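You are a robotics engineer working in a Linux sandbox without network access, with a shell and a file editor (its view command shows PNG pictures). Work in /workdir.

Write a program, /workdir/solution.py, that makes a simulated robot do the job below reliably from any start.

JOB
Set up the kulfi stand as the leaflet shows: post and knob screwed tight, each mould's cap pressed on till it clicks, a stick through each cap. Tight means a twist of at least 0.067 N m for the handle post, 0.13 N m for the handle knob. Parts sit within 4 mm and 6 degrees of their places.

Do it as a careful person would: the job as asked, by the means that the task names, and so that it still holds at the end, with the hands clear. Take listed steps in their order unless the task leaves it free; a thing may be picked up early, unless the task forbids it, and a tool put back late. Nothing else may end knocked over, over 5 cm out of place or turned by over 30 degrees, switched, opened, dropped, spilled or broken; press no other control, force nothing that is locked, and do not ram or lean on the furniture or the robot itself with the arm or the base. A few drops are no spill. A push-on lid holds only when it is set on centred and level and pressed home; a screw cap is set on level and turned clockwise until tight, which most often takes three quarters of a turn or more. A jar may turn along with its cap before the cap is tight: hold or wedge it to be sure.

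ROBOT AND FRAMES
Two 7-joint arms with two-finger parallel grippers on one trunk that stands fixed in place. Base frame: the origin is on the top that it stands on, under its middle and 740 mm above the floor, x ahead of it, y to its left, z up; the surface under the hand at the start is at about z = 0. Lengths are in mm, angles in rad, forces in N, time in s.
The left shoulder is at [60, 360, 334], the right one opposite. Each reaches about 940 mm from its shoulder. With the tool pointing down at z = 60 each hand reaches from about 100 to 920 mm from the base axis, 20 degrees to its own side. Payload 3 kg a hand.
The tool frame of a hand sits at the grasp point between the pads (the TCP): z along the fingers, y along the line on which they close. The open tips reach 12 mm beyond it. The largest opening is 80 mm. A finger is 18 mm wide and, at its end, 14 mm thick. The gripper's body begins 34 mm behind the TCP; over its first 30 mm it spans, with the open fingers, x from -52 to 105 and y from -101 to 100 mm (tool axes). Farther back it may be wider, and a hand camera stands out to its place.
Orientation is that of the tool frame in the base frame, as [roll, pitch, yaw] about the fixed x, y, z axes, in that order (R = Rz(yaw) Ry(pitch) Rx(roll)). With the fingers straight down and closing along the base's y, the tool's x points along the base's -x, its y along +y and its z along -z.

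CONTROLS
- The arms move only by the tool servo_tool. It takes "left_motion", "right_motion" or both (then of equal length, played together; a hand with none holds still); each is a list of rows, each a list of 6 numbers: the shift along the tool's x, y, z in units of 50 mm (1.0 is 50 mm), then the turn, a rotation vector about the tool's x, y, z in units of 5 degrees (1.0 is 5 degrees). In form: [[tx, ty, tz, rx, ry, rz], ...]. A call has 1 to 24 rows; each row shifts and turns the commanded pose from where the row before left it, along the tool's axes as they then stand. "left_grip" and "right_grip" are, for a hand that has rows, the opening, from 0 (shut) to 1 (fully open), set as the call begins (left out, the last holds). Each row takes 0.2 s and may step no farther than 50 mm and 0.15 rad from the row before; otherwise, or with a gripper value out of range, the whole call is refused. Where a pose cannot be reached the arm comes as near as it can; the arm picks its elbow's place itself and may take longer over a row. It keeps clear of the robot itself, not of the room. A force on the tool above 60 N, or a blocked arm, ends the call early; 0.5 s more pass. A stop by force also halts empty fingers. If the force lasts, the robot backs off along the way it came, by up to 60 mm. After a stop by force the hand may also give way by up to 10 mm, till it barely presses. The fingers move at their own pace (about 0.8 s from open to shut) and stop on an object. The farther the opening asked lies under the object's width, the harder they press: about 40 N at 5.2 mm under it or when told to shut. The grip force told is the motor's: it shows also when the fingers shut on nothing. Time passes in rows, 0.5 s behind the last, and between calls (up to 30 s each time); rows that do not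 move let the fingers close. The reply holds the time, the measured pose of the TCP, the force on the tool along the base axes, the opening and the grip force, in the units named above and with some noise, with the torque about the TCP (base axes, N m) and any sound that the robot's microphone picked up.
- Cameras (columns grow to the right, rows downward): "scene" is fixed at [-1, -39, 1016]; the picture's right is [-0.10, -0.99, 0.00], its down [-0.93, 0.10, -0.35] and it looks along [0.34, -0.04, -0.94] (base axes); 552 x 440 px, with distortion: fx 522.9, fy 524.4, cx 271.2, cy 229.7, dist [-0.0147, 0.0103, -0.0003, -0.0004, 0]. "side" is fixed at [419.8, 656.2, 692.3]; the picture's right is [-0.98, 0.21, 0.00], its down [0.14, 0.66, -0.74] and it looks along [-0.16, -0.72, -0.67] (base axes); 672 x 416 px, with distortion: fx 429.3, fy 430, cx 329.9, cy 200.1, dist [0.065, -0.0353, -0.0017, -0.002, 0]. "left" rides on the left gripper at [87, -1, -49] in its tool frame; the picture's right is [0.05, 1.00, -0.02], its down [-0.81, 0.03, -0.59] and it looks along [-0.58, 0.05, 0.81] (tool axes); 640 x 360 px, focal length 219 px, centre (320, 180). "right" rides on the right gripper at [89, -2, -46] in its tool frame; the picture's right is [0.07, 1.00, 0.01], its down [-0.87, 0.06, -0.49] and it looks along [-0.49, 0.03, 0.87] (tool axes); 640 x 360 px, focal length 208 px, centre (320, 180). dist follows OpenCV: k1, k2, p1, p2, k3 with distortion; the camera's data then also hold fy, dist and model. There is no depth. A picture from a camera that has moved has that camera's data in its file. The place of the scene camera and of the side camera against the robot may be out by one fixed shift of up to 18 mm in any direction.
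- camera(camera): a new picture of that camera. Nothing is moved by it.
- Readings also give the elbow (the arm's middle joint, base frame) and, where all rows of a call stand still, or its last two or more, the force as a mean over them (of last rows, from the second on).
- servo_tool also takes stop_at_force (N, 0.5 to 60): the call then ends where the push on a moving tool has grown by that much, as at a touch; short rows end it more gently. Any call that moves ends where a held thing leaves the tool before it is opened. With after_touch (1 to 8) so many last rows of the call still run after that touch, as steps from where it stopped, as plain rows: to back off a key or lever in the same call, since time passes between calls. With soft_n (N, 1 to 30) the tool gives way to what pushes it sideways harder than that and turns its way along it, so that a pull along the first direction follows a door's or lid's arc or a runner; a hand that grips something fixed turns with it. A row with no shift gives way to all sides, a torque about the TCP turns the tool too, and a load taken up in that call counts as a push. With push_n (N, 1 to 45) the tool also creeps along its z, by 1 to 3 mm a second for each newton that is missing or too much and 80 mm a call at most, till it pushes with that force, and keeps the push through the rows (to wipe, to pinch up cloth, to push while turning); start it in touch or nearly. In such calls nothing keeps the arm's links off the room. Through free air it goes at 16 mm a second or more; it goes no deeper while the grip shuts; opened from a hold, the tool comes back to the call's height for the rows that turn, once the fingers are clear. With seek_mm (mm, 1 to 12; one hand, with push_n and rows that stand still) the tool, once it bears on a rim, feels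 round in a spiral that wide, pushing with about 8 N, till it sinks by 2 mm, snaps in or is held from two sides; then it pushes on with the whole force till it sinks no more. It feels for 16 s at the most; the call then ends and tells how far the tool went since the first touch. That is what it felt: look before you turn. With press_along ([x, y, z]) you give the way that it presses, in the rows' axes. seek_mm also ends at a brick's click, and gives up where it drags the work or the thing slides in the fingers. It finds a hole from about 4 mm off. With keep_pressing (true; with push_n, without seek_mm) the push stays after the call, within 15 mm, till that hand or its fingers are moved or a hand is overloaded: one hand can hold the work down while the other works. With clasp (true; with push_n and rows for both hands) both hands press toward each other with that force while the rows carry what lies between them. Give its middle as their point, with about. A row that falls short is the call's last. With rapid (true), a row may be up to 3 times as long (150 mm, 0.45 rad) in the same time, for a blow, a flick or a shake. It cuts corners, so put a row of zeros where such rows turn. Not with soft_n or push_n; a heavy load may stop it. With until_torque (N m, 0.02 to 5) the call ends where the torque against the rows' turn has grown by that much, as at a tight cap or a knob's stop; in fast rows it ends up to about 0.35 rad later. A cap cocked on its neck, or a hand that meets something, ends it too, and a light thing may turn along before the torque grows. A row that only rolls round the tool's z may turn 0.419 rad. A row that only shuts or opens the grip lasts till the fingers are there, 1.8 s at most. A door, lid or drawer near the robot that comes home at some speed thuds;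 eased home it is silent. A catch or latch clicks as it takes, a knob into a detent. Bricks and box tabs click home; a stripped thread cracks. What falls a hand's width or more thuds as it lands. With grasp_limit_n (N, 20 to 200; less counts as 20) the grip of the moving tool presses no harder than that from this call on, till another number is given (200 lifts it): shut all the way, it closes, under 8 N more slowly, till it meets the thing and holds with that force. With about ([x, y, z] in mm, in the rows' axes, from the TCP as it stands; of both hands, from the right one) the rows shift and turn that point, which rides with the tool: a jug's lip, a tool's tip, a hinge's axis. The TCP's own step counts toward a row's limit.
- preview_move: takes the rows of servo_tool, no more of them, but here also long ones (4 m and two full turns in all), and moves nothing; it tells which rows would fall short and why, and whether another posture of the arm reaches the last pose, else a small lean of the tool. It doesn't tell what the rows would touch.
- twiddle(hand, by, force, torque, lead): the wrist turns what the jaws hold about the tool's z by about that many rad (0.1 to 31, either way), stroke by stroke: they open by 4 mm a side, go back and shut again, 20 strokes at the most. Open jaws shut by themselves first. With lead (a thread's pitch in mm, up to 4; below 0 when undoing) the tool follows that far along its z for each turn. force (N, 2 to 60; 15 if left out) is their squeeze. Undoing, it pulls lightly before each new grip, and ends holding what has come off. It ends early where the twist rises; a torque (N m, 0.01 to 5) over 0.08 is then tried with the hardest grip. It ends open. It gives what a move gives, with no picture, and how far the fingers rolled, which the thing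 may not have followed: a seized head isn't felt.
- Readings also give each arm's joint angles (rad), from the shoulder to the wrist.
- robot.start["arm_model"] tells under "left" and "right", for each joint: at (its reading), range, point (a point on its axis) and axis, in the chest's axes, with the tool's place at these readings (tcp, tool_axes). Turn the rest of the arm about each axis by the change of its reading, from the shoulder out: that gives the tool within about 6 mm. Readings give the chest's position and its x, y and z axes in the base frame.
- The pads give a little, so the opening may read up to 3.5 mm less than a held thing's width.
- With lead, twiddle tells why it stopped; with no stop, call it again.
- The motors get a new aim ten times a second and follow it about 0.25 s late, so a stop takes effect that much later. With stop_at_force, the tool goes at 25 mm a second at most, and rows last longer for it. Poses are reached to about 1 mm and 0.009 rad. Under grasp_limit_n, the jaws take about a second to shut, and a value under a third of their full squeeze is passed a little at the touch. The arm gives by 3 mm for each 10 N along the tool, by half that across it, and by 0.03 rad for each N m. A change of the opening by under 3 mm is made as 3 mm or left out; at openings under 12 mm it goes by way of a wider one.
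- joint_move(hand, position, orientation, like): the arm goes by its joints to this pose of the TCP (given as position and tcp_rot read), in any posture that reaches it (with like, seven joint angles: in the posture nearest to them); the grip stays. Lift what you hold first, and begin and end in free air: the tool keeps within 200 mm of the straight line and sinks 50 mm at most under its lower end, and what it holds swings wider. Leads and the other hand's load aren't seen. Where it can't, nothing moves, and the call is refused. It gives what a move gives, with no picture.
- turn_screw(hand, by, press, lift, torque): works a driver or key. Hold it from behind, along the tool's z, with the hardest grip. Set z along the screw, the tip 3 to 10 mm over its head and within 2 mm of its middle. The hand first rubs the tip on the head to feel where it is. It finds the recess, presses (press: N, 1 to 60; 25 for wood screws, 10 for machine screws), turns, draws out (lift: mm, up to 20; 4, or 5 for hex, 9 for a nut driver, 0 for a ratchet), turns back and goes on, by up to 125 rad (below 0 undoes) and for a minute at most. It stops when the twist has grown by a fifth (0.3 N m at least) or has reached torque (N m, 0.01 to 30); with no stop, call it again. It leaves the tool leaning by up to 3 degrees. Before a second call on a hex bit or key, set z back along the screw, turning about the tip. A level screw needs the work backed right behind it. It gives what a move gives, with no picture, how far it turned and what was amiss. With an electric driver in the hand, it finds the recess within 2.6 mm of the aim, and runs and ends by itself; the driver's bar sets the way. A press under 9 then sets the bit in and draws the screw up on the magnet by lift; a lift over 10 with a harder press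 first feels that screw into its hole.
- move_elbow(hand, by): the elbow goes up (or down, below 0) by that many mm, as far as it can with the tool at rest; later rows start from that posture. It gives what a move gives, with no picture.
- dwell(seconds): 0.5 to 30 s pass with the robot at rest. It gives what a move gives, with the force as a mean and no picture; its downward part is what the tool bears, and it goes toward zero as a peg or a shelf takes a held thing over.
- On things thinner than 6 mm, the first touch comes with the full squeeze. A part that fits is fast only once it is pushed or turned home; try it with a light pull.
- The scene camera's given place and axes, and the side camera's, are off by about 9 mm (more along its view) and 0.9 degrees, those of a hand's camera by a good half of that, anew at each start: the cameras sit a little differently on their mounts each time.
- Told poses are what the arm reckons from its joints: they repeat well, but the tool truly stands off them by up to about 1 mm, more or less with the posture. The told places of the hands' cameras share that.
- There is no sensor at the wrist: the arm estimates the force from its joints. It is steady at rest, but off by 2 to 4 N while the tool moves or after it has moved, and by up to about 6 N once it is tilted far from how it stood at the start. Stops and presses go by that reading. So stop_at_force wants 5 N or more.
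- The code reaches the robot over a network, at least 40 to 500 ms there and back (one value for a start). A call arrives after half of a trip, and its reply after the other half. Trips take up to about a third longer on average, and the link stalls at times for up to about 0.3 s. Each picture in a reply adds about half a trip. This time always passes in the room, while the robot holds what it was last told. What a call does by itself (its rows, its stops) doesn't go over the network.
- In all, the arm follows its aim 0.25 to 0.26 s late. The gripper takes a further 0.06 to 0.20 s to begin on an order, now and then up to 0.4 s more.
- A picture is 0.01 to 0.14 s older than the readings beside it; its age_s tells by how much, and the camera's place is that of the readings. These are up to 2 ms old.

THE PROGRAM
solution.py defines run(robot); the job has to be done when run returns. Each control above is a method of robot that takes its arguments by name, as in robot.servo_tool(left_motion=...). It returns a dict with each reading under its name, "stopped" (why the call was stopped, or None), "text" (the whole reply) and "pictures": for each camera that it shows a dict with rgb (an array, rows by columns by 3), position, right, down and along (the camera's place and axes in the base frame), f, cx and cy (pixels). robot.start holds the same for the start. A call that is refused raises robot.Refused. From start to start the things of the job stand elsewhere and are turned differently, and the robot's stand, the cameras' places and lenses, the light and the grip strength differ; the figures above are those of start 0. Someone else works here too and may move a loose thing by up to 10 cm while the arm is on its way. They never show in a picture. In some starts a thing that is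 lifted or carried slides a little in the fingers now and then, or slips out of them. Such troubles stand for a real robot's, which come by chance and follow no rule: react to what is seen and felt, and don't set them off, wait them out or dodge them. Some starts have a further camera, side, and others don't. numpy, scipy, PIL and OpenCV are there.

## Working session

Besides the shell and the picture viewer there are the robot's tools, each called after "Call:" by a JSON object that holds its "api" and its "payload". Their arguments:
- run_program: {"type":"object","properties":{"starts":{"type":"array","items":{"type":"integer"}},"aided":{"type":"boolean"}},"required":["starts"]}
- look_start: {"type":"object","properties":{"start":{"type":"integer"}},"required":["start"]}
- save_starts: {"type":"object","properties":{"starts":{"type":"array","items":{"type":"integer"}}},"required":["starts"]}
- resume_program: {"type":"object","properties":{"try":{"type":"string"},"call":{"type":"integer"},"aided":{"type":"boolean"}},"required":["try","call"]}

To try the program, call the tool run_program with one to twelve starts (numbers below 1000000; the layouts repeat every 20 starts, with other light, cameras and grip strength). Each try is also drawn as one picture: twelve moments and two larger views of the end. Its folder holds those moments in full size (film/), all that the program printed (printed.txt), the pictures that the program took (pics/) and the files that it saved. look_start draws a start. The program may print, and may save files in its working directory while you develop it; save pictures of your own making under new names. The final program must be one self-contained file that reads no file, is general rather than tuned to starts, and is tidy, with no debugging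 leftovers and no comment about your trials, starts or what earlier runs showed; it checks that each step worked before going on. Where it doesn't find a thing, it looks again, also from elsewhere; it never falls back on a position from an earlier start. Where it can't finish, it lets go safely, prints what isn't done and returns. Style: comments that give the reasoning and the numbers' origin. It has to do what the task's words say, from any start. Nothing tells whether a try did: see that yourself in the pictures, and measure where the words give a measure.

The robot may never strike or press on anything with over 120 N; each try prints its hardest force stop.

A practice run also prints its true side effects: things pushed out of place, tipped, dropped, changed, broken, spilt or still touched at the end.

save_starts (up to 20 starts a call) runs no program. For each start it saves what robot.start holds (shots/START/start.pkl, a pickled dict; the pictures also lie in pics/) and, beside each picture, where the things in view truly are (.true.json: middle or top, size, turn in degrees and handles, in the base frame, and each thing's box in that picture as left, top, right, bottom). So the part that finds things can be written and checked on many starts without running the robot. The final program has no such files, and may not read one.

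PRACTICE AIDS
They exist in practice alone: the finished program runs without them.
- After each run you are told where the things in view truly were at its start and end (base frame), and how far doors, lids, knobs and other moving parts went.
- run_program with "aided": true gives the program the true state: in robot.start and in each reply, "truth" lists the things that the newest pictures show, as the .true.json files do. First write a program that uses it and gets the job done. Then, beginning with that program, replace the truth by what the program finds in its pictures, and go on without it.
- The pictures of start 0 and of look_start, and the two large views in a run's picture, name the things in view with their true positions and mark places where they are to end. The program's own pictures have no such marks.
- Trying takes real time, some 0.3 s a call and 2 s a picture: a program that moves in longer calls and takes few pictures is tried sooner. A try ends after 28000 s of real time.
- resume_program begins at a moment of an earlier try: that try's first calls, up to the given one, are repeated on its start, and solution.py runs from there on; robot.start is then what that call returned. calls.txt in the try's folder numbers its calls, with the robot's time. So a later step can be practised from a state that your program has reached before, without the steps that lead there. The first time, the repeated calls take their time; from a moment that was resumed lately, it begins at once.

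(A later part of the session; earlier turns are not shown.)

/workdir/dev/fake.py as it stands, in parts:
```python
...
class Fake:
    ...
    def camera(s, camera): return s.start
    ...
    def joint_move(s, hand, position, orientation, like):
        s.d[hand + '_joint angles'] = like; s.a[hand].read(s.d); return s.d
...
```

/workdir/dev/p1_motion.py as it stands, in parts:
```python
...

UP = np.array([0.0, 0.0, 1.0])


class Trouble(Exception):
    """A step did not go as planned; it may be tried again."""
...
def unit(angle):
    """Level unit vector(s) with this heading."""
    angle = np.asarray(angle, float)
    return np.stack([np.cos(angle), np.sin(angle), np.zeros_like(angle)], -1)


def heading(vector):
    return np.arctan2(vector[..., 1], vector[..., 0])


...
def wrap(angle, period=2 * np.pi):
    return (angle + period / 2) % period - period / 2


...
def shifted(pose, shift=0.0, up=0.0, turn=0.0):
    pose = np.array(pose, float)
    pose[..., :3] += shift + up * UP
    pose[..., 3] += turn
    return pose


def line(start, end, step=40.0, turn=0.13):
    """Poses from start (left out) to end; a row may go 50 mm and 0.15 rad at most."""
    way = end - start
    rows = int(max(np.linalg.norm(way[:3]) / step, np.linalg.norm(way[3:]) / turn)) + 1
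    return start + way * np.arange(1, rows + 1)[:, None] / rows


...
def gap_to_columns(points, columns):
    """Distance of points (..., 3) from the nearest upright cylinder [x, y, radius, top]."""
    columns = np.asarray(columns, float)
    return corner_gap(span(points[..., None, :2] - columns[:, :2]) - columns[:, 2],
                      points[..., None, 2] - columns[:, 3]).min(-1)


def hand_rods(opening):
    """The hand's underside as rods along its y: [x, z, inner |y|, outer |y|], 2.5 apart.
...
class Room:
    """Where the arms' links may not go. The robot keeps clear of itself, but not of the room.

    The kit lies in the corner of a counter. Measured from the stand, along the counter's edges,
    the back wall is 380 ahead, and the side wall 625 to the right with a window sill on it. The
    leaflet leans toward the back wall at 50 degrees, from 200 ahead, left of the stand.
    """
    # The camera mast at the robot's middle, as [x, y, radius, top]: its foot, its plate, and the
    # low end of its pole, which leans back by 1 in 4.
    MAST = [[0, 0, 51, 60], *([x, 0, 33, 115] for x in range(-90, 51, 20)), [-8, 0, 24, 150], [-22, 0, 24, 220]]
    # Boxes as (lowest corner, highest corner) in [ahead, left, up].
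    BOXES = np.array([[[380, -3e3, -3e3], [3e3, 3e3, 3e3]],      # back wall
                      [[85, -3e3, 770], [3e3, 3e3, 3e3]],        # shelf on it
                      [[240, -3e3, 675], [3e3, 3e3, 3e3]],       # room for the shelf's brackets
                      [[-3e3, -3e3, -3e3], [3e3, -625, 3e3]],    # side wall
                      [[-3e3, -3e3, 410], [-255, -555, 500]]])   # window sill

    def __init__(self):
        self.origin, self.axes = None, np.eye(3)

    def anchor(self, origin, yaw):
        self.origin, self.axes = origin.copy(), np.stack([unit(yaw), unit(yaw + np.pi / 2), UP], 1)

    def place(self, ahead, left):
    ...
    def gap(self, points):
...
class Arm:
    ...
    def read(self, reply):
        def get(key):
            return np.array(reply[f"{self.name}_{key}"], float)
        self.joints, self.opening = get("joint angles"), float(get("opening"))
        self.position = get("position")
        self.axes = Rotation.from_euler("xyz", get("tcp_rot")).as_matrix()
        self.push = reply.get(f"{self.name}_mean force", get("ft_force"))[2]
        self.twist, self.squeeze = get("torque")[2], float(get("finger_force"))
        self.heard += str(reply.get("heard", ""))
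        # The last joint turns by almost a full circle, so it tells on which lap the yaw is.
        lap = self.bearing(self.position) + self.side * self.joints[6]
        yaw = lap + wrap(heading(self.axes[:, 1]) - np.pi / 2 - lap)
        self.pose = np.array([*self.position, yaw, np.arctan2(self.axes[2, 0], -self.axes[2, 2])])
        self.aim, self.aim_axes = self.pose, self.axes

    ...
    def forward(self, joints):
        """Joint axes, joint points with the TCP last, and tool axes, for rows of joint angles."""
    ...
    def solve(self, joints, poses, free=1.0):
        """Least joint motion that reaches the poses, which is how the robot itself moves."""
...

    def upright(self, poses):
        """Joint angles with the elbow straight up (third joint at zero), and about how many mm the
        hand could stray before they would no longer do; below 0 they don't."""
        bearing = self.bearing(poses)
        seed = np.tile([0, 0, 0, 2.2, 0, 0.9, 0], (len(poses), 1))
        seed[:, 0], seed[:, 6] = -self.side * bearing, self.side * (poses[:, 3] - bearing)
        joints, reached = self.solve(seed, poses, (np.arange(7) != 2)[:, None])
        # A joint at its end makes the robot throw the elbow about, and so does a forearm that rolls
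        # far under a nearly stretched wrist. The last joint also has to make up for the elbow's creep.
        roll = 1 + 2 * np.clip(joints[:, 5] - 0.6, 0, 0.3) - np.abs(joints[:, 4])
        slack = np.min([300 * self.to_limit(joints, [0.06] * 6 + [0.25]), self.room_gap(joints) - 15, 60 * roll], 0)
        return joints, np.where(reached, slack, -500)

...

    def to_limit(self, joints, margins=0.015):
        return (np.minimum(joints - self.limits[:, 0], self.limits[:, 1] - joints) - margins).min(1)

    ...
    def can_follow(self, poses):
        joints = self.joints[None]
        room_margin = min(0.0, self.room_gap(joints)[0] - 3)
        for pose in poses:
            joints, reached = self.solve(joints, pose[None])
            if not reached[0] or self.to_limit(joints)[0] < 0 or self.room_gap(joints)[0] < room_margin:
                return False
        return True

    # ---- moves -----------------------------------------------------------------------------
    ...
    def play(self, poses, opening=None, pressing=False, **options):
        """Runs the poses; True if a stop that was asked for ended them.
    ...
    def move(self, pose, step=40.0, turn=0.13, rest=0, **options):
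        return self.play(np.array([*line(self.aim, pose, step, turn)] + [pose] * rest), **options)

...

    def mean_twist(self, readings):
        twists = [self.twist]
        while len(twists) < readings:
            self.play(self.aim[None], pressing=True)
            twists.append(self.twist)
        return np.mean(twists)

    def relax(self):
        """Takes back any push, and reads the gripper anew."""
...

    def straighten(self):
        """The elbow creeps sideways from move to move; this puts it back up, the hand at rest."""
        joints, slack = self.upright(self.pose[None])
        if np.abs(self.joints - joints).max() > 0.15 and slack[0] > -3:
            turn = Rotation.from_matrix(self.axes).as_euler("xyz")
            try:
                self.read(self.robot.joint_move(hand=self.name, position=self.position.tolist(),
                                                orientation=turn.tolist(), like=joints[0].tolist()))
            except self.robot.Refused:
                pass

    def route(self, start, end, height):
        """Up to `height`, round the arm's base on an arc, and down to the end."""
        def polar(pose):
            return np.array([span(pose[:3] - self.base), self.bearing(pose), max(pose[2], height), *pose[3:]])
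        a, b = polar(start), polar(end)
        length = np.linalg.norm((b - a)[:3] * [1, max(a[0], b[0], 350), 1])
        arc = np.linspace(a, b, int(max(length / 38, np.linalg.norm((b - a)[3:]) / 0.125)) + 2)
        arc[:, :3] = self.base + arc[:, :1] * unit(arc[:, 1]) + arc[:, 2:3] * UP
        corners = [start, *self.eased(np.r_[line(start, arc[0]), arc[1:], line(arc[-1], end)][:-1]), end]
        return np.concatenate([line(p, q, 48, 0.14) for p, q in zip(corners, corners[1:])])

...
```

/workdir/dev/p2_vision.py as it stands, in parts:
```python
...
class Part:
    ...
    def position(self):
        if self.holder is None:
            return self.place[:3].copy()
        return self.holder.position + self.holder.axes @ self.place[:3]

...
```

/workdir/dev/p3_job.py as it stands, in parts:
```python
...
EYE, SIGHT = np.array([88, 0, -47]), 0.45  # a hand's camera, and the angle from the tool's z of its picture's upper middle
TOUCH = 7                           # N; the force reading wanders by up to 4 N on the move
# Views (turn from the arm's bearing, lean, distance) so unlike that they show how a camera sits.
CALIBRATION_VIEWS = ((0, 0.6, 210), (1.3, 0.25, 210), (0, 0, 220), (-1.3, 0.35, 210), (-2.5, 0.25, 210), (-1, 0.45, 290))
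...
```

```bash
cd /workdir/dev; cp p1_motion.py p2_vision.py p3_job.py /tmp/w/ 2>/dev/null; mkdir -p old2; cp p?_*.py old2/; python3 - <<'E'
def sub(p,a,b):
    assert p.count(a)==1,(p.count(a),a)
    return p.replace(a,b)
p=open('p1_motion.py').read()
p=sub(p,'''the side wall 625 to the right with a window sill on it. The''','''the side wall 625 to the right with a window in it. The''')
p=sub(p,'''                      [[-3e3, -3e3, 410], [-255, -555, 500]]])   # window sill''','''                      [[-3e3, -3e3, 410], [-270, -595, 3e3]],    # window frame
                      [[-3e3, -3e3, 410], [-255, -555, 500]]])   # window sill''')
p=sub(p,'''def line(start''','''def pose_of(position, axes):
    return np.array([*position, heading(axes[:, 1]) - np.pi / 2, np.arctan2(axes[2, 0], -axes[2, 2])])


def line(start''')
p=sub(p,'''        yaw = lap + wrap(heading(self.axes[:, 1]) - np.pi / 2 - lap)
        self.pose = np.array([*self.position, yaw, np.arctan2(self.axes[2, 0], -self.axes[2, 2])])
''','''        self.pose = pose_of(self.position, self.axes)
        self.pose[3] = lap + wrap(self.pose[3] - lap)
''')
a=p.index('    def upright(self, poses):'); b=p.index('    def to_limit(')
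p=p[:a]+'''    def seed(self, poses, roll):
        bearing, seed = self.bearing(poses), np.tile([0, 0, 0, 2.2, 0, 0.9, 0], (len(poses), 1))
        seed[:, 0], seed[:, 4], seed[:, 6] = -self.side * bearing, roll, self.side * (poses[:, 3] - bearing) - roll
        return seed

    def upright(self, poses):
        """Joint angles with the elbow straight up (third joint at zero), and about how many mm the
        hand could stray before they would no longer do; below 0 they don't."""
        joints, reached = self.solve(self.seed(poses, 0), poses, (np.arange(7) != 2)[:, None])
        # A joint at its end makes the robot throw the elbow about, and so does a forearm that rolls
        # far under a nearly stretched wrist. The last joint also has to make up for the elbow's creep.
        roll = 1 + 2 * np.clip(joints[:, 5] - 0.6, 0, 0.3) - np.abs(joints[:, 4])
        slack = np.min([300 * self.to_limit(joints, [0.085] * 6 + [0.25]), self.room_gap(joints) - 15, 60 * roll], 0)
        return joints, np.where(reached, slack, -500)

    def rolled(self, poses, roll):
        """The same with the forearm rolled by that angle. The hand sits 88 beside the forearm's
        axis, so it can then come down much nearer to the arm's base."""
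        joints = self.seed(poses, roll) + [0, 0.4, 0, 0.5, 0, -0.9, 0]
        for _ in range(2):
            joints, reached = self.solve(joints, poses, (np.arange(7) != 4)[:, None])
        joints[:, 6] = self.limits[6].mean() + wrap(joints[:, 6] - self.limits[6].mean())
        return joints, np.where(reached, self.slack(joints), -500)

    def slack(self, joints):
        middles, radii = self.balls(joints)
        to_shoulder = gap_to_columns(middles[:, WRIST], [[*self.base[:2], 72, 420]]) - radii[WRIST]
        return np.min([300 * self.to_limit(joints, 0.085), self.room_gap(joints) - 8, to_shoulder.min(1) - 15], 0)

    def balls(self, joints):
        """Middles and radii of balls that cover upper arm, elbow, forearm, wrist, hand and camera."""
        axes, points, tool = self.forward(joints)
        balls = [(points[:, 1] + share * (points[:, 2] - points[:, 1]), 58) for share in (0.35, 0.6, 0.85)]
        balls += [(points[:, joint] + out * axes[:, joint], 56) for joint in (3, 5) for out in (-58, 58)]
        balls += [(points[:, 5] - back * axes[:, 4] * self.forearm_sense, 60) for back in (340, 230)]
        balls += [(points[:, 7] + tool @ middle, radius) for *middle, radius in
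                  ([0, 0, -240, 50], [0, 0, -135, 45], [0, 72, -65, 35], [0, -72, -65, 35], [90, 0, -68, 25])]
        return np.stack([middle for middle, _ in balls], 1), np.array([radius for _, radius in balls])

    def room_gap(self, joints):
        middles, radii = self.balls(joints)
        other_shoulder = [[self.base[0], -self.base[1], 110, 450]]
        return (np.minimum(self.room.gap(middles), gap_to_columns(middles, other_shoulder)) - radii).min(1)

'''+p[b:]
p=sub(p,'''UP = np.array([0.0, 0.0, 1.0])
''','''UP = np.array([0.0, 0.0, 1.0])
WRIST = slice(9, 11)  # the wrist's two among the balls that cover an arm
''')
p=sub(p,'''        room_margin = min(0.0, self.room_gap(joints)[0] - 3)
        for pose in poses:
            joints, reached = self.solve(joints, pose[None])
            if not reached[0] or self.to_limit(joints)[0] < 0 or self.room_gap(joints)[0] < room_margin:
                return False
        return True
''','''        room_margin, most_roll = min(0.0, self.room_gap(joints)[0] - 3), max(1.75, abs(self.joints[4]) + 0.6)
        for pose in poses:
            joints, reached = self.solve(joints, pose[None])
            if not reached[0] or self.to_limit(joints)[0] < 0 or self.room_gap(joints)[0] < room_margin \\
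                    or abs(joints[0, 4]) > most_roll:
                return False
        return True

    def lift(self, joints, pose):
        """The pose and joint angles as far straight above as this posture allows, 120 at most."""
        for _ in range(12):
            higher, reached = self.solve(joints[None], shifted(pose, up=10)[None])
            if not reached[0] or self.slack(higher)[0] < min(0, self.slack(joints[None])[0]) or np.abs(higher - joints).max() > 0.12:
                break
            pose, joints = shifted(pose, up=10), higher[0]
        return pose, joints

    def ways_out(self, joints, columns, height):
        """Straight ways in joint angles from any posture to an upright one in the open, the clearest first."""
        _, points, _ = self.forward(joints[None])
        ends, slack = self.upright(np.array([[*(self.base + reach * unit(bearing) + (height + 20) * UP), bearing + turn, lean]
                                             for reach in (330, 450) for bearing in self.bearing(points[0, 7]) + [-0.7, 0, 0.7]
                                             for turn in np.arange(-3, 3.1, 0.75) for lean in (0, 0.5)]))
        hand = np.array([[x, side * y, z] for x, z, inner, outer in hand_rods(62)[::7] for side in (-1, 1)
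                         for y in np.linspace(inner, outer, int(outer - inner) // 20 + 2)])
        ways = []
        for way in np.linspace(joints, ends[slack > 5], 17, axis=1):
            _, points, tool = self.forward(way)
            corners = points[:, 7:] + hand @ tool.swapaxes(1, 2)
            # The hand may start close to things, but has to gain room and height as it goes.
            gaps = np.min([gap_to_columns(corners, columns).min(1) - np.minimum(3 * np.arange(17) - 3, 10), self.slack(way),
                           5 * (corners[..., 2].min(1) - min(corners[0, :, 2].min(), 150) + 3)], 0)[1:]
            if gaps.min() > 0:
                ways.append((3 * np.linalg.norm(way[-1] - joints) - min(gaps.min(), 15) - np.minimum(gaps, 30).mean(), way))
        return [way for _, way in sorted(ways, key=lambda pair: pair[0])]
''')
p=sub(p,'''    def mean_twist(self, readings):
        twists = [self.twist]
        while len(twists) < readings:
            self.play(self.aim[None], pressing=True)
            twists.append(self.twist)
        return np.mean(twists)

''','''    def feel(self, poses):
        """Goes down through the poses; True if it bears on something first. Friction shifts the
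        force reading where a joint turns back, so a stop only counts if the hand gets no farther."""
        height = np.inf
        while len(poses) and self.play(poses, stop_at_force=TOUCH):
            if self.pose[2] > height - 1:
                return True
            height = self.pose[2]
            poses = poses[poses[:, 2] < height - 1]
        return False

''')
p=sub(p,'''WRIST = slice''','''TOUCH = 7             # N; the force reading wanders by up to 4 N on the move
WRIST = slice''')
a=p.index('    def straighten(self):'); b=p.index('    def route(')
p=p[:a]+'''    def joint_move(self, position, axes, joints):
        turn = Rotation.from_matrix(axes).as_euler("xyz")
        try:
            self.read(reply := self.robot.joint_move(hand=self.name, position=position.tolist(),
                                                     orientation=turn.tolist(), like=joints.tolist()))
        except self.robot.Refused:
            return False
        if reply["stopped"]:
            raise Trouble(reply["stopped"])
        return np.abs(self.joints - joints).max() < 0.25

    def swing(self, way):
        """Follows a way in joint angles, in steps so short that the robot takes no detour."""
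        _, points, tool = self.forward(way[2::2])
        return all(self.joint_move(*step) for step in zip(points[:, 7], tool, way[2::2]))

    def straighten(self):
        """The elbow creeps sideways from move to move; this puts it back up, the hand at rest."""
        joints, slack = self.upright(self.pose[None])
        if np.abs(self.joints - joints).max() > 0.15 and slack[0] > -3 and not self.twisted():
            self.joint_move(self.position, self.axes, joints[0])

    def twisted(self):
        """Whether forearm or elbow are far from where the upright posture has them."""
        joints, slack = self.upright(self.pose[None])
        return abs(self.joints[4] - joints[0, 4]) > 1 or abs(np.sin(self.joints[1]) * np.sin(self.joints[2])) > 0.65 \\
            or slack[0] < -25 and np.abs(self.joints - joints).max() > 0.4

    def untwist(self, columns, height):
        for attempt in range(5):
            if not self.twisted():
                return
            if attempt == 0:
                self.move(self.lift(self.joints, self.pose)[0], 10)
            for way in self.ways_out(self.joints, columns, height)[attempt:][:1]:
                self.swing(way)

'''+p[b:]
open('p1_motion.py','w').write(p)
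E
grep -n "mean_twist\|TOUCH" p3_job.py hooks.txt; grep -E "^\[(2[6-9][0-9]|30[0-9]) " ../runs/032_start48/log.txt | grep -E "take|bring|lower|nearest|choose_g" | sed 's/  */ /g' | cut -c1-170
```

```text
p3_job.py:17:TOUCH = 7                           # N; the force reading wanders by up to 4 N on the move
p3_job.py:398:        if arm.move(pose, 6, rest=1, stop_at_force=TOUCH) and \
p3_job.py:453:        arm.play(np.r_[line(arm.aim, slow, 5), way] if arm.aim[2] > slow[2] else way, stop_at_force=TOUCH)
p3_job.py:547:            if arm.move(pose, 6, rest=1, stop_at_force=TOUCH):
p3_job.py:571:            twist, yaw = arm.mean_twist(readings), arm.aim[3]
p3_job.py:574:            twist -= arm.mean_twist(readings)
hooks.txt:14:_wrap(Arm, 'mean_twist', 0, lambda s, r, *a: f'{r:.3f} z {s.pose[2]:.1f} yaw {s.pose[3]:.2f} push {s.push:.1f}')
[271 448s] < nearest knob [ 33.33 105.75 -8.28] = [ 34.06 105.98 -7.09 0. 0. 0. ] 0.81 err[ 0.1 -0. -0.4]
[273 448s] < choose_grasp right knob[ 34.06 105.98 -7.09] (V,V,V) = ([ 34.06 105.98 14.28 0.67 0.45],True)
[281 462s] < take knob = open 30.1 w 31.5 held [-9.66 0. 19.6 0. 0. 0. ]
[291 474s] < bring right = (0,[ 245.9 -117.85 148.83 1.31 0.45]) held [-9.66 0. 19.6 0. 0. 0. ]
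[292 476s] < lower right [ 245.9 -117.85 155.95 1.31 0.45] 8 = 2.95
[295 480s] < lower right [ 241.07 -116.56 155.95 1.31 0.45] 8 = 4.65
[298 484s] < lower right [ 245.9 -117.85 155.95 1.31 0.45] 8 = 2.75
```

```bash
cd /workdir/dev; ls; wc -l p1_motion.py p2_vision.py p3_job.py; cat p1_motion.py
```

```text
base0.py
base1.py
base2.py
bexp
build
calls.py
caps.pkl
crop.py
data.py
fake.py
hook.py
hooks.txt
kin0.py
layouts.pkl
lg
mont.py
old
old2
ortho0.py
p1_motion.py
p2_vision.py
p3_job.py
ref.pkl
replay.py
room0.py
stat.py
survey0.py
tr
tw.py
  466 p1_motion.py
  280 p2_vision.py
  696 p3_job.py
 1442 total
"""Sets up the kulfi stand: post, knob, six moulds, six caps, six sticks.

Lengths are in mm, angles in rad. A hand's pose is [x, y, z, yaw, lean]: the jaws always close
along a level line, and the wrist leans by `lean` toward the heading `yaw`, away from its camera.
Every part is round and upright, so it may be set down with any yaw, but with the lean it was
taken with.
"""
from collections import namedtuple

import cv2
import numpy as np
from scipy.optimize import least_squares
from scipy.spatial.transform import Rotation

UP = np.array([0.0, 0.0, 1.0])
TOUCH = 7             # N; the force reading wanders by up to 4 N on the move
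WRIST = slice(9, 11)  # the wrist's two among the balls that cover an arm


class Trouble(Exception):
    """A step did not go as planned; it may be tried again."""


class NoWay(Trouble):
    """A move was ruled out before it began."""


def unit(angle):
    """Level unit vector(s) with this heading."""
    angle = np.asarray(angle, float)
    return np.stack([np.cos(angle), np.sin(angle), np.zeros_like(angle)], -1)


def heading(vector):
    return np.arctan2(vector[..., 1], vector[..., 0])


def span(vector):
    """Length of a vector's level part."""
    return np.hypot(vector[..., 0], vector[..., 1])


def wrap(angle, period=2 * np.pi):
    return (angle + period / 2) % period - period / 2


def tool_axes(pose):
    """The tool's x, y and z axes as columns, for one pose or many."""
    ahead, lean = unit(pose[..., 3]), pose[..., 4:5]
    x = np.sin(lean) * UP - np.cos(lean) * ahead
    z = -np.cos(lean) * UP - np.sin(lean) * ahead
    return np.stack([x, np.cross(z, x), z], -1)


def shifted(pose, shift=0.0, up=0.0, turn=0.0):
    pose = np.array(pose, float)
    pose[..., :3] += shift + up * UP
    pose[..., 3] += turn
    return pose


def pose_of(position, axes):
    return np.array([*position, heading(axes[:, 1]) - np.pi / 2, np.arctan2(axes[2, 0], -axes[2, 2])])


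def line(start, end, step=40.0, turn=0.13):
    """Poses from start (left out) to end; a row may go 50 mm and 0.15 rad at most."""
    way = end - start
    rows = int(max(np.linalg.norm(way[:3]) / step, np.linalg.norm(way[3:]) / turn)) + 1
    return start + way * np.arange(1, rows + 1)[:, None] / rows


def corner_gap(side, above):
    """Distance from a thing, given how far beside it and how far over its top; below 0 inside it."""
    return np.where(np.minimum(side, above) > 0, np.hypot(side, above), np.maximum(side, above))


def gap_to_columns(points, columns):
    """Distance of points (..., 3) from the nearest upright cylinder [x, y, radius, top]."""
    columns = np.asarray(columns, float)
    return corner_gap(span(points[..., None, :2] - columns[:, :2]) - columns[:, 2],
                      points[..., None, 2] - columns[:, 3]).min(-1)


def hand_rods(opening):
    """The hand's underside as rods along its y: [x, z, inner |y|, outer |y|], 2.5 apart.
    The outlines were measured in pictures that one hand took of the other."""
    half = opening / 2
    outlines = [(half, half + 14, [(-9, -6), (-9, 12), (9, 12), (9, -6)]),                   # fingertips
                (half, half + 19, [(-10, -20), (-10, -6), (10, -6), (10, -20)]),
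                (half, half + 28, [(-11, -34), (-11, -20), (11, -20), (11, -34)]),
                (0, 103, [(-31, -110), (-19, -34), (19, -34), (31, -110)]),                  # body
                (0, 95, [(-35, -150), (-35, -110), (35, -110), (35, -150)]),                 # wrist
                (0, 28, [(-44, -150), (-44, -110), (44, -110), (44, -150)]),
                (0, 18, [(-54, -84), (-54, -45), (-22, -45)]),                               # box on its back
                (0, 7, [(27, -90), (78, -68)]),                                              # camera's bracket
                (0, 16, [(71, -65), (98, -48), (112, -71), (88, -88)])]                      # camera
    return np.array([[*point, inner, outer] for inner, outer, corners in outlines for a, b in zip(corners, corners[1:])
                     for point in np.linspace(a, b, int(span(np.subtract(a, b)) / 2.5) + 2)])


def clearance(poses, opening, columns):
    """The least gap between the hand and the columns, for each pose."""
    (x, z, inner, outer), columns = hand_rods(opening).T[:, :, None], np.array(columns, float)
    gaps = []
    for pose in poses:
        near = columns[span(columns - pose[:4]) - columns[:, 2] < 170]
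        offset, (cos, sin, _) = near[:, :2] - pose[:2], unit(pose[4])
        ahead, aside = offset @ unit(pose[3])[:2], np.abs(offset @ unit(pose[3] + np.pi / 2)[:2])
        side = np.hypot(ahead + x * cos + z * sin, aside - np.clip(aside, inner, outer)) - near[:, 2]
        gaps.append(corner_gap(side, pose[2] + x * sin - z * cos - near[:, 3]).min(initial=99))
    return np.array(gaps)


class Room:
    """Where the arms' links may not go. The robot keeps clear of itself, but not of the room.

    The kit lies in the corner of a counter. Measured from the stand, along the counter's edges,
    the back wall is 380 ahead, and the side wall 625 to the right with a window in it. The
    leaflet leans toward the back wall at 50 degrees, from 200 ahead, left of the stand.
    """
    # The camera mast at the robot's middle, as [x, y, radius, top]: its foot, its plate, and the
    # low end of its pole, which leans back by 1 in 4.
    MAST = [[0, 0, 51, 60], *([x, 0, 33, 115] for x in range(-90, 51, 20)), [-8, 0, 24, 150], [-22, 0, 24, 220]]
    # Boxes as (lowest corner, highest corner) in [ahead, left, up].
    BOXES = np.array([[[380, -3e3, -3e3], [3e3, 3e3, 3e3]],      # back wall
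                      [[85, -3e3, 770], [3e3, 3e3, 3e3]],        # shelf on it
                      [[240, -3e3, 675], [3e3, 3e3, 3e3]],       # room for the shelf's brackets
                      [[-3e3, -3e3, -3e3], [3e3, -625, 3e3]],    # side wall
                      [[-3e3, -3e3, 410], [-270, -595, 3e3]],    # window frame
                      [[-3e3, -3e3, 410], [-255, -555, 500]]])   # window sill

    def __init__(self):
        self.origin, self.axes = None, np.eye(3)

    def anchor(self, origin, yaw):
        self.origin, self.axes = origin.copy(), np.stack([unit(yaw), unit(yaw + np.pi / 2), UP], 1)

    def place(self, ahead, left):
        return self.origin + self.axes @ [ahead, left, 0]

    def gap(self, points):
        to_pole = np.hypot(points[..., 0] + (points[..., 2] - 100) / 4, points[..., 1]) - 25
        gap = np.minimum(gap_to_columns(points, self.MAST), to_pole)
        if self.origin is None:
            return gap
        local = (points - self.origin) @ self.axes
        outside = np.maximum(self.BOXES[:, 0] - local[..., None, :], local[..., None, :] - self.BOXES[:, 1])
        to_box = np.linalg.norm(np.maximum(outside, 0), axis=-1) + np.minimum(outside.max(-1), 0)
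        to_leaflet = np.maximum((local - [200, 0, 0]) @ [-0.77, 0, 0.64], -50 - local[..., 1])
        return np.min([gap, to_box.min(-1), to_leaflet], 0)


class Arm:
    """One arm: its readings, a model of its joints, and moves that are checked before they run."""

    def __init__(self, robot, name, room):
        self.robot, self.name, self.room = robot, name, room
        self.side = 1 if name == "left" else -1
        model, chest = robot.start["arm_model"][name], np.array(robot.start["chest position"])
        self.at, self.limits = np.array(model["at"]), np.array(model["range"])
        self.joint_axes = np.array(model["axis"])
        self.joint_points = np.array(model["point"] + [model["tcp"]]) + chest
        self.model_tool = np.array(model["tool_axes"]).T
        self.base = self.joint_points[0] * [1, 1, 0]
        self.forearm_sense = np.sign(self.joint_axes[4] @ (self.joint_points[5] - self.joint_points[3]))
        self.mount, self.held, self.parked, self.heard = np.zeros(6), None, False, ""
        self.read(robot.start)
        self.source = self.pose

    def read(self, reply):
        def get(key):
            return np.array(reply[f"{self.name}_{key}"], float)
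        self.joints, self.opening = get("joint angles"), float(get("opening"))
        self.position = get("position")
        self.axes = Rotation.from_euler("xyz", get("tcp_rot")).as_matrix()
        self.push = reply.get(f"{self.name}_mean force", get("ft_force"))[2]
        self.twist, self.squeeze = get("torque")[2], float(get("finger_force"))
        self.heard += str(reply.get("heard", ""))
        # The last joint turns by almost a full circle, so it tells on which lap the yaw is.
        lap = self.bearing(self.position) + self.side * self.joints[6]
        self.pose = pose_of(self.position, self.axes)
        self.pose[3] = lap + wrap(self.pose[3] - lap)
        self.aim, self.aim_axes = self.pose, self.axes

    def bearing(self, point):
        return heading(point[..., :3] - self.base)

    # ---- the model -------------------------------------------------------------------------

    def forward(self, joints):
        """Joint axes, joint points with the TCP last, and tool axes, for rows of joint angles."""
        turn = np.tile(np.eye(3), (len(joints), 1, 1))
        axes, points = [], [np.tile(self.joint_points[0], (len(joints), 1))]
        for axis, link, angle in zip(self.joint_axes, np.diff(self.joint_points, axis=0), (joints - self.at).T):
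            axes.append(turn @ axis)
            turn = turn @ Rotation.from_rotvec(angle[:, None] * axis).as_matrix()
            points.append(points[-1] + turn @ link)
        return np.stack(axes, 1), np.stack(points, 1), turn @ self.model_tool

    def solve(self, joints, poses, free=1.0):
        """Least joint motion that reaches the poses, which is how the robot itself moves."""
        goal = tool_axes(poses)
        for _ in range(14):
            axes, points, tool = self.forward(joints)
            error = np.c_[(poses[:, :3] - points[:, 7]) / 1000,
                          Rotation.from_matrix(goal @ tool.swapaxes(1, 2)).as_rotvec()]
            reached = np.abs(error).max(1) < 1e-3
            if reached.all():
                break
            slope = np.concatenate([np.cross(axes, points[:, 7:] - points[:, :7]) / 1000, axes], 2) * free
            step = (slope @ np.linalg.solve(slope.swapaxes(1, 2) @ slope + 1e-4 * np.eye(6), error[..., None]))[..., 0]
            joints = joints + step / np.maximum(1, np.abs(step).max(1, keepdims=True) / 0.4)
        return joints, reached

    def seed(self, poses, roll):
        bearing, seed = self.bearing(poses), np.tile([0, 0, 0, 2.2, 0, 0.9, 0], (len(poses), 1))
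        seed[:, 0], seed[:, 4], seed[:, 6] = -self.side * bearing, roll, self.side * (poses[:, 3] - bearing) - roll
        return seed

    def upright(self, poses):
        """Joint angles with the elbow straight up (third joint at zero), and about how many mm the
        hand could stray before they would no longer do; below 0 they don't."""
        joints, reached = self.solve(self.seed(poses, 0), poses, (np.arange(7) != 2)[:, None])
        # A joint at its end makes the robot throw the elbow about, and so does a forearm that rolls
        # far under a nearly stretched wrist. The last joint also has to make up for the elbow's creep.
        roll = 1 + 2 * np.clip(joints[:, 5] - 0.6, 0, 0.3) - np.abs(joints[:, 4])
        slack = np.min([300 * self.to_limit(joints, [0.085] * 6 + [0.25]), self.room_gap(joints) - 15, 60 * roll], 0)
        return joints, np.where(reached, slack, -500)

    def rolled(self, poses, roll):
        """The same with the forearm rolled by that angle. The hand sits 88 beside the forearm's
        axis, so it can then come down much nearer to the arm's base."""
        joints = self.seed(poses, roll) + [0, 0.4, 0, 0.5, 0, -0.9, 0]
        for _ in range(2):
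            joints, reached = self.solve(joints, poses, (np.arange(7) != 4)[:, None])
        joints[:, 6] = self.limits[6].mean() + wrap(joints[:, 6] - self.limits[6].mean())
        return joints, np.where(reached, self.slack(joints), -500)

    def slack(self, joints):
        middles, radii = self.balls(joints)
        to_shoulder = gap_to_columns(middles[:, WRIST], [[*self.base[:2], 72, 420]]) - radii[WRIST]
        return np.min([300 * self.to_limit(joints, 0.085), self.room_gap(joints) - 8, to_shoulder.min(1) - 15], 0)

    def balls(self, joints):
        """Middles and radii of balls that cover upper arm, elbow, forearm, wrist, hand and camera."""
        axes, points, tool = self.forward(joints)
        balls = [(points[:, 1] + share * (points[:, 2] - points[:, 1]), 58) for share in (0.35, 0.6, 0.85)]
        balls += [(points[:, joint] + out * axes[:, joint], 56) for joint in (3, 5) for out in (-58, 58)]
        balls += [(points[:, 5] - back * axes[:, 4] * self.forearm_sense, 60) for back in (340, 230)]
        balls += [(points[:, 7] + tool @ middle, radius) for *middle, radius in
                  ([0, 0, -240, 50], [0, 0, -135, 45], [0, 72, -65, 35], [0, -72, -65, 35], [90, 0, -68, 25])]
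        return np.stack([middle for middle, _ in balls], 1), np.array([radius for _, radius in balls])

    def room_gap(self, joints):
        middles, radii = self.balls(joints)
        other_shoulder = [[self.base[0], -self.base[1], 110, 450]]
        return (np.minimum(self.room.gap(middles), gap_to_columns(middles, other_shoulder)) - radii).min(1)

    def to_limit(self, joints, margins=0.015):
        return (np.minimum(joints - self.limits[:, 0], self.limits[:, 1] - joints) - margins).min(1)

    def eased(self, poses):
        """The poses, each moved from or toward the arm's base as far as joints and room require."""
        offsets = np.arange(-140, 260, 10)
        tries = shifted(np.repeat(poses[:, None], len(offsets), 1), unit(self.bearing(poses))[:, None] * offsets[:, None])
        slack = self.upright(tries.reshape(-1, 5))[1].reshape(tries.shape[:2])
        # Higher up, the hand also has to stay off its own shoulder.
        slack = np.minimum(slack, span(tries[..., :3] - self.base) - np.minimum(60 + tries[..., 2], 220))
        return tries[np.arange(len(poses)), np.argmin(np.abs(offsets) - 5 * np.minimum(slack, 0), 1)]

    def hover(self, pose, lift):
        """A pose over this one; near the arm's base it also has to draw back the way the wrist leans."""
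        poses = shifted(np.tile(pose, (4, 1)), np.arange(4)[:, None] * 0.4 * lift * unit(pose[3]), up=lift)
        return poses[np.argmax(self.upright(poses)[1] > -3)]

    def can_follow(self, poses):
        joints = self.joints[None]
        room_margin, most_roll = min(0.0, self.room_gap(joints)[0] - 3), max(1.75, abs(self.joints[4]) + 0.6)
        for pose in poses:
            joints, reached = self.solve(joints, pose[None])
            if not reached[0] or self.to_limit(joints)[0] < 0 or self.room_gap(joints)[0] < room_margin \
                    or abs(joints[0, 4]) > most_roll:
                return False
        return True

    def lift(self, joints, pose):
        """The pose and joint angles as far straight above as this posture allows, 120 at most."""
        for _ in range(12):
            higher, reached = self.solve(joints[None], shifted(pose, up=10)[None])
            if not reached[0] or self.slack(higher)[0] < min(0, self.slack(joints[None])[0]) or np.abs(higher - joints).max() > 0.12:
                break
            pose, joints = shifted(pose, up=10), higher[0]
        return pose, joints

    def ways_out(self, joints, columns, height):
        """Straight ways in joint angles from any posture to an upright one in the open, the clearest first."""
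        _, points, _ = self.forward(joints[None])
        ends, slack = self.upright(np.array([[*(self.base + reach * unit(bearing) + (height + 20) * UP), bearing + turn, lean]
                                             for reach in (330, 450) for bearing in self.bearing(points[0, 7]) + [-0.7, 0, 0.7]
                                             for turn in np.arange(-3, 3.1, 0.75) for lean in (0, 0.5)]))
        hand = np.array([[x, side * y, z] for x, z, inner, outer in hand_rods(62)[::7] for side in (-1, 1)
                         for y in np.linspace(inner, outer, int(outer - inner) // 20 + 2)])
        ways = []
        for way in np.linspace(joints, ends[slack > 5], 17, axis=1):
            _, points, tool = self.forward(way)
            corners = points[:, 7:] + hand @ tool.swapaxes(1, 2)
            # The hand may start close to things, but has to gain room and height as it goes.
            gaps = np.min([gap_to_columns(corners, columns).min(1) - np.minimum(3 * np.arange(17) - 3, 10), self.slack(way),
                           5 * (corners[..., 2].min(1) - min(corners[0, :, 2].min(), 150) + 3)], 0)[1:]
            if gaps.min() > 0:
                ways.append((3 * np.linalg.norm(way[-1] - joints) - min(gaps.min(), 15) - np.minimum(gaps, 30).mean(), way))
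        return [way for _, way in sorted(ways, key=lambda pair: pair[0])]

    # ---- moves -----------------------------------------------------------------------------

    def rows(self, poses):
        rows, position, axes = [], self.aim[:3], self.aim_axes
        for pose in poses:
            turn = Rotation.from_matrix(axes.T @ tool_axes(pose)).as_rotvec()
            rows.append(np.r_[axes.T @ (pose[:3] - position) / 50, np.degrees(turn) / 5].round(6).tolist())
            position, axes = pose[:3], tool_axes(pose)
        return rows

    def robot_can_follow(self, poses):
        """The robot's own word on the way, which includes its distance from itself."""
        poses = poses[np.unique(np.linspace(0, len(poses) - 1, 24).round().astype(int))]
        try:
            reply = self.robot.preview_move(**{f"{self.name}_motion": self.rows(poses)})
        except self.robot.Refused:
            return False
        return not any("fall short" in key for key in reply)

    def play(self, poses, opening=None, pressing=False, **options):
        """Runs the poses; True if a stop that was asked for ended them.

        Rows count from the robot's aim. In free air that is the measured pose; while the hand
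        is `pressing`, the aim lies beyond it, and the arm's give makes the force.
        """
        if not self.can_follow(poses):
            raise NoWay(f"the {self.name} arm has no safe way there")
        if opening is not None:
            options[f"{self.name}_grip"] = float(np.clip(opening / 80, 0, 1))
        for first in range(0, len(poses), 24):
            chunk = poses[first:first + 24]
            reply = self.robot.servo_tool(**{f"{self.name}_motion": self.rows(chunk)}, **options)
            self.read(reply)
            if any("out of reach" in key for key in reply):
                raise Trouble(f"the {self.name} arm fell short")
            if reply["stopped"]:
                if "stop_at_force" in options or "until_torque" in options:
                    return True
                raise Trouble(reply["stopped"])
            if pressing:
                self.aim, self.aim_axes = chunk[-1], tool_axes(chunk[-1])
        return False

    def move(self, pose, step=40.0, turn=0.13, rest=0, **options):
        return self.play(np.array([*line(self.aim, pose, step, turn)] + [pose] * rest), **options)

    def settle(self, pose, **options):
        """Moves there, then takes out what the joints' friction has left of the way."""
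        self.move(pose, rest=1, **options)
        for _ in range(2):
            if span(self.pose - pose) > 0.4 or np.abs(self.axes - tool_axes(pose)).max() > 0.006:
                self.move(pose, rest=1)

    def grip(self, opening, **options):
        self.play(self.aim[None], opening, **options)

    def feel(self, poses):
        """Goes down through the poses; True if it bears on something first. Friction shifts the
        force reading where a joint turns back, so a stop only counts if the hand gets no farther."""
        height = np.inf
        while len(poses) and self.play(poses, stop_at_force=TOUCH):
            if self.pose[2] > height - 1:
                return True
            height = self.pose[2]
            poses = poses[poses[:, 2] < height - 1]
        return False

    def relax(self):
        """Takes back any push, and reads the gripper anew."""
        self.move(self.pose, 4, rest=2)

    def joint_move(self, position, axes, joints):
        turn = Rotation.from_matrix(axes).as_euler("xyz")
        try:
            self.read(reply := self.robot.joint_move(hand=self.name, position=position.tolist(),
                                                     orientation=turn.tolist(), like=joints.tolist()))
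        except self.robot.Refused:
            return False
        if reply["stopped"]:
            raise Trouble(reply["stopped"])
        return np.abs(self.joints - joints).max() < 0.25

    def swing(self, way):
        """Follows a way in joint angles, in steps so short that the robot takes no detour."""
        _, points, tool = self.forward(way[2::2])
        return all(self.joint_move(*step) for step in zip(points[:, 7], tool, way[2::2]))

    def straighten(self):
        """The elbow creeps sideways from move to move; this puts it back up, the hand at rest."""
        joints, slack = self.upright(self.pose[None])
        if np.abs(self.joints - joints).max() > 0.15 and slack[0] > -3 and not self.twisted():
            self.joint_move(self.position, self.axes, joints[0])

    def twisted(self):
        """Whether forearm or elbow are far from where the upright posture has them."""
        joints, slack = self.upright(self.pose[None])
        return abs(self.joints[4] - joints[0, 4]) > 1 or abs(np.sin(self.joints[1]) * np.sin(self.joints[2])) > 0.65 \
            or slack[0] < -25 and np.abs(self.joints - joints).max() > 0.4

    def untwist(self, columns, height):
        for attempt in range(5):
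            if not self.twisted():
                return
            if attempt == 0:
                self.move(self.lift(self.joints, self.pose)[0], 10)
            for way in self.ways_out(self.joints, columns, height)[attempt:][:1]:
                self.swing(way)

    def route(self, start, end, height):
        """Up to `height`, round the arm's base on an arc, and down to the end."""
        def polar(pose):
            return np.array([span(pose[:3] - self.base), self.bearing(pose), max(pose[2], height), *pose[3:]])
        a, b = polar(start), polar(end)
        length = np.linalg.norm((b - a)[:3] * [1, max(a[0], b[0], 350), 1])
        arc = np.linspace(a, b, int(max(length / 38, np.linalg.norm((b - a)[3:]) / 0.125)) + 2)
        arc[:, :3] = self.base + arc[:, :1] * unit(arc[:, 1]) + arc[:, 2:3] * UP
        corners = [start, *self.eased(np.r_[line(start, arc[0]), arc[1:], line(arc[-1], end)][:-1]), end]
        return np.concatenate([line(p, q, 48, 0.14) for p, q in zip(corners, corners[1:])])

    def way_to(self, pose, height):
        """The route there; if the wrist can't turn on that, it first turns in the open, ahead of the robot."""
        way = self.route(self.pose, pose, height)
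        if not self.can_follow(way):
            bearing = -0.6 * self.side
            via = np.array([*(self.base + 420 * unit(bearing) + height * UP), pose[3] - self.bearing(pose) + bearing, pose[4]])
            via = self.eased(via[None])[0]
            way = np.r_[self.route(self.pose, via, height), self.route(via, pose, height)]
        return way

    def rise(self, height):
        if self.pose[2] < height - 2:
            self.play(self.route(self.pose, self.eased(shifted(self.pose, up=height - self.pose[2])[None])[0], height))
        self.straighten()

    def travel(self, pose, height, opening=None):
        """The fingers open or shut only once the hand is above everything."""
        if abs(self.joints[2]) > 0.2 or opening is not None and abs(opening - self.opening) > 2:
            self.rise(height)
        way = self.way_to(pose, height)
        if not self.can_follow(way) or not self.robot_can_follow(way):
            raise NoWay(f"the {self.name} arm can't get there")
        self.parked = False
        self.play(np.r_[way, [pose]], opening)

    def view(self):
        """A new picture from this hand, with the fingers blanked out."""
        view = View(self.robot.camera(camera=self.name)["pictures"][self.name], self.mount)
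        for side in (-1, 1):
            finger = [[x, side * (self.opening / 2 + y), z] for x in (-12, 12)
                      for y, z in ((1, 14), (17, 14), (1, -36), (32, -36))]
            view.hide(self.position + finger @ self.axes.T)
        return view
```

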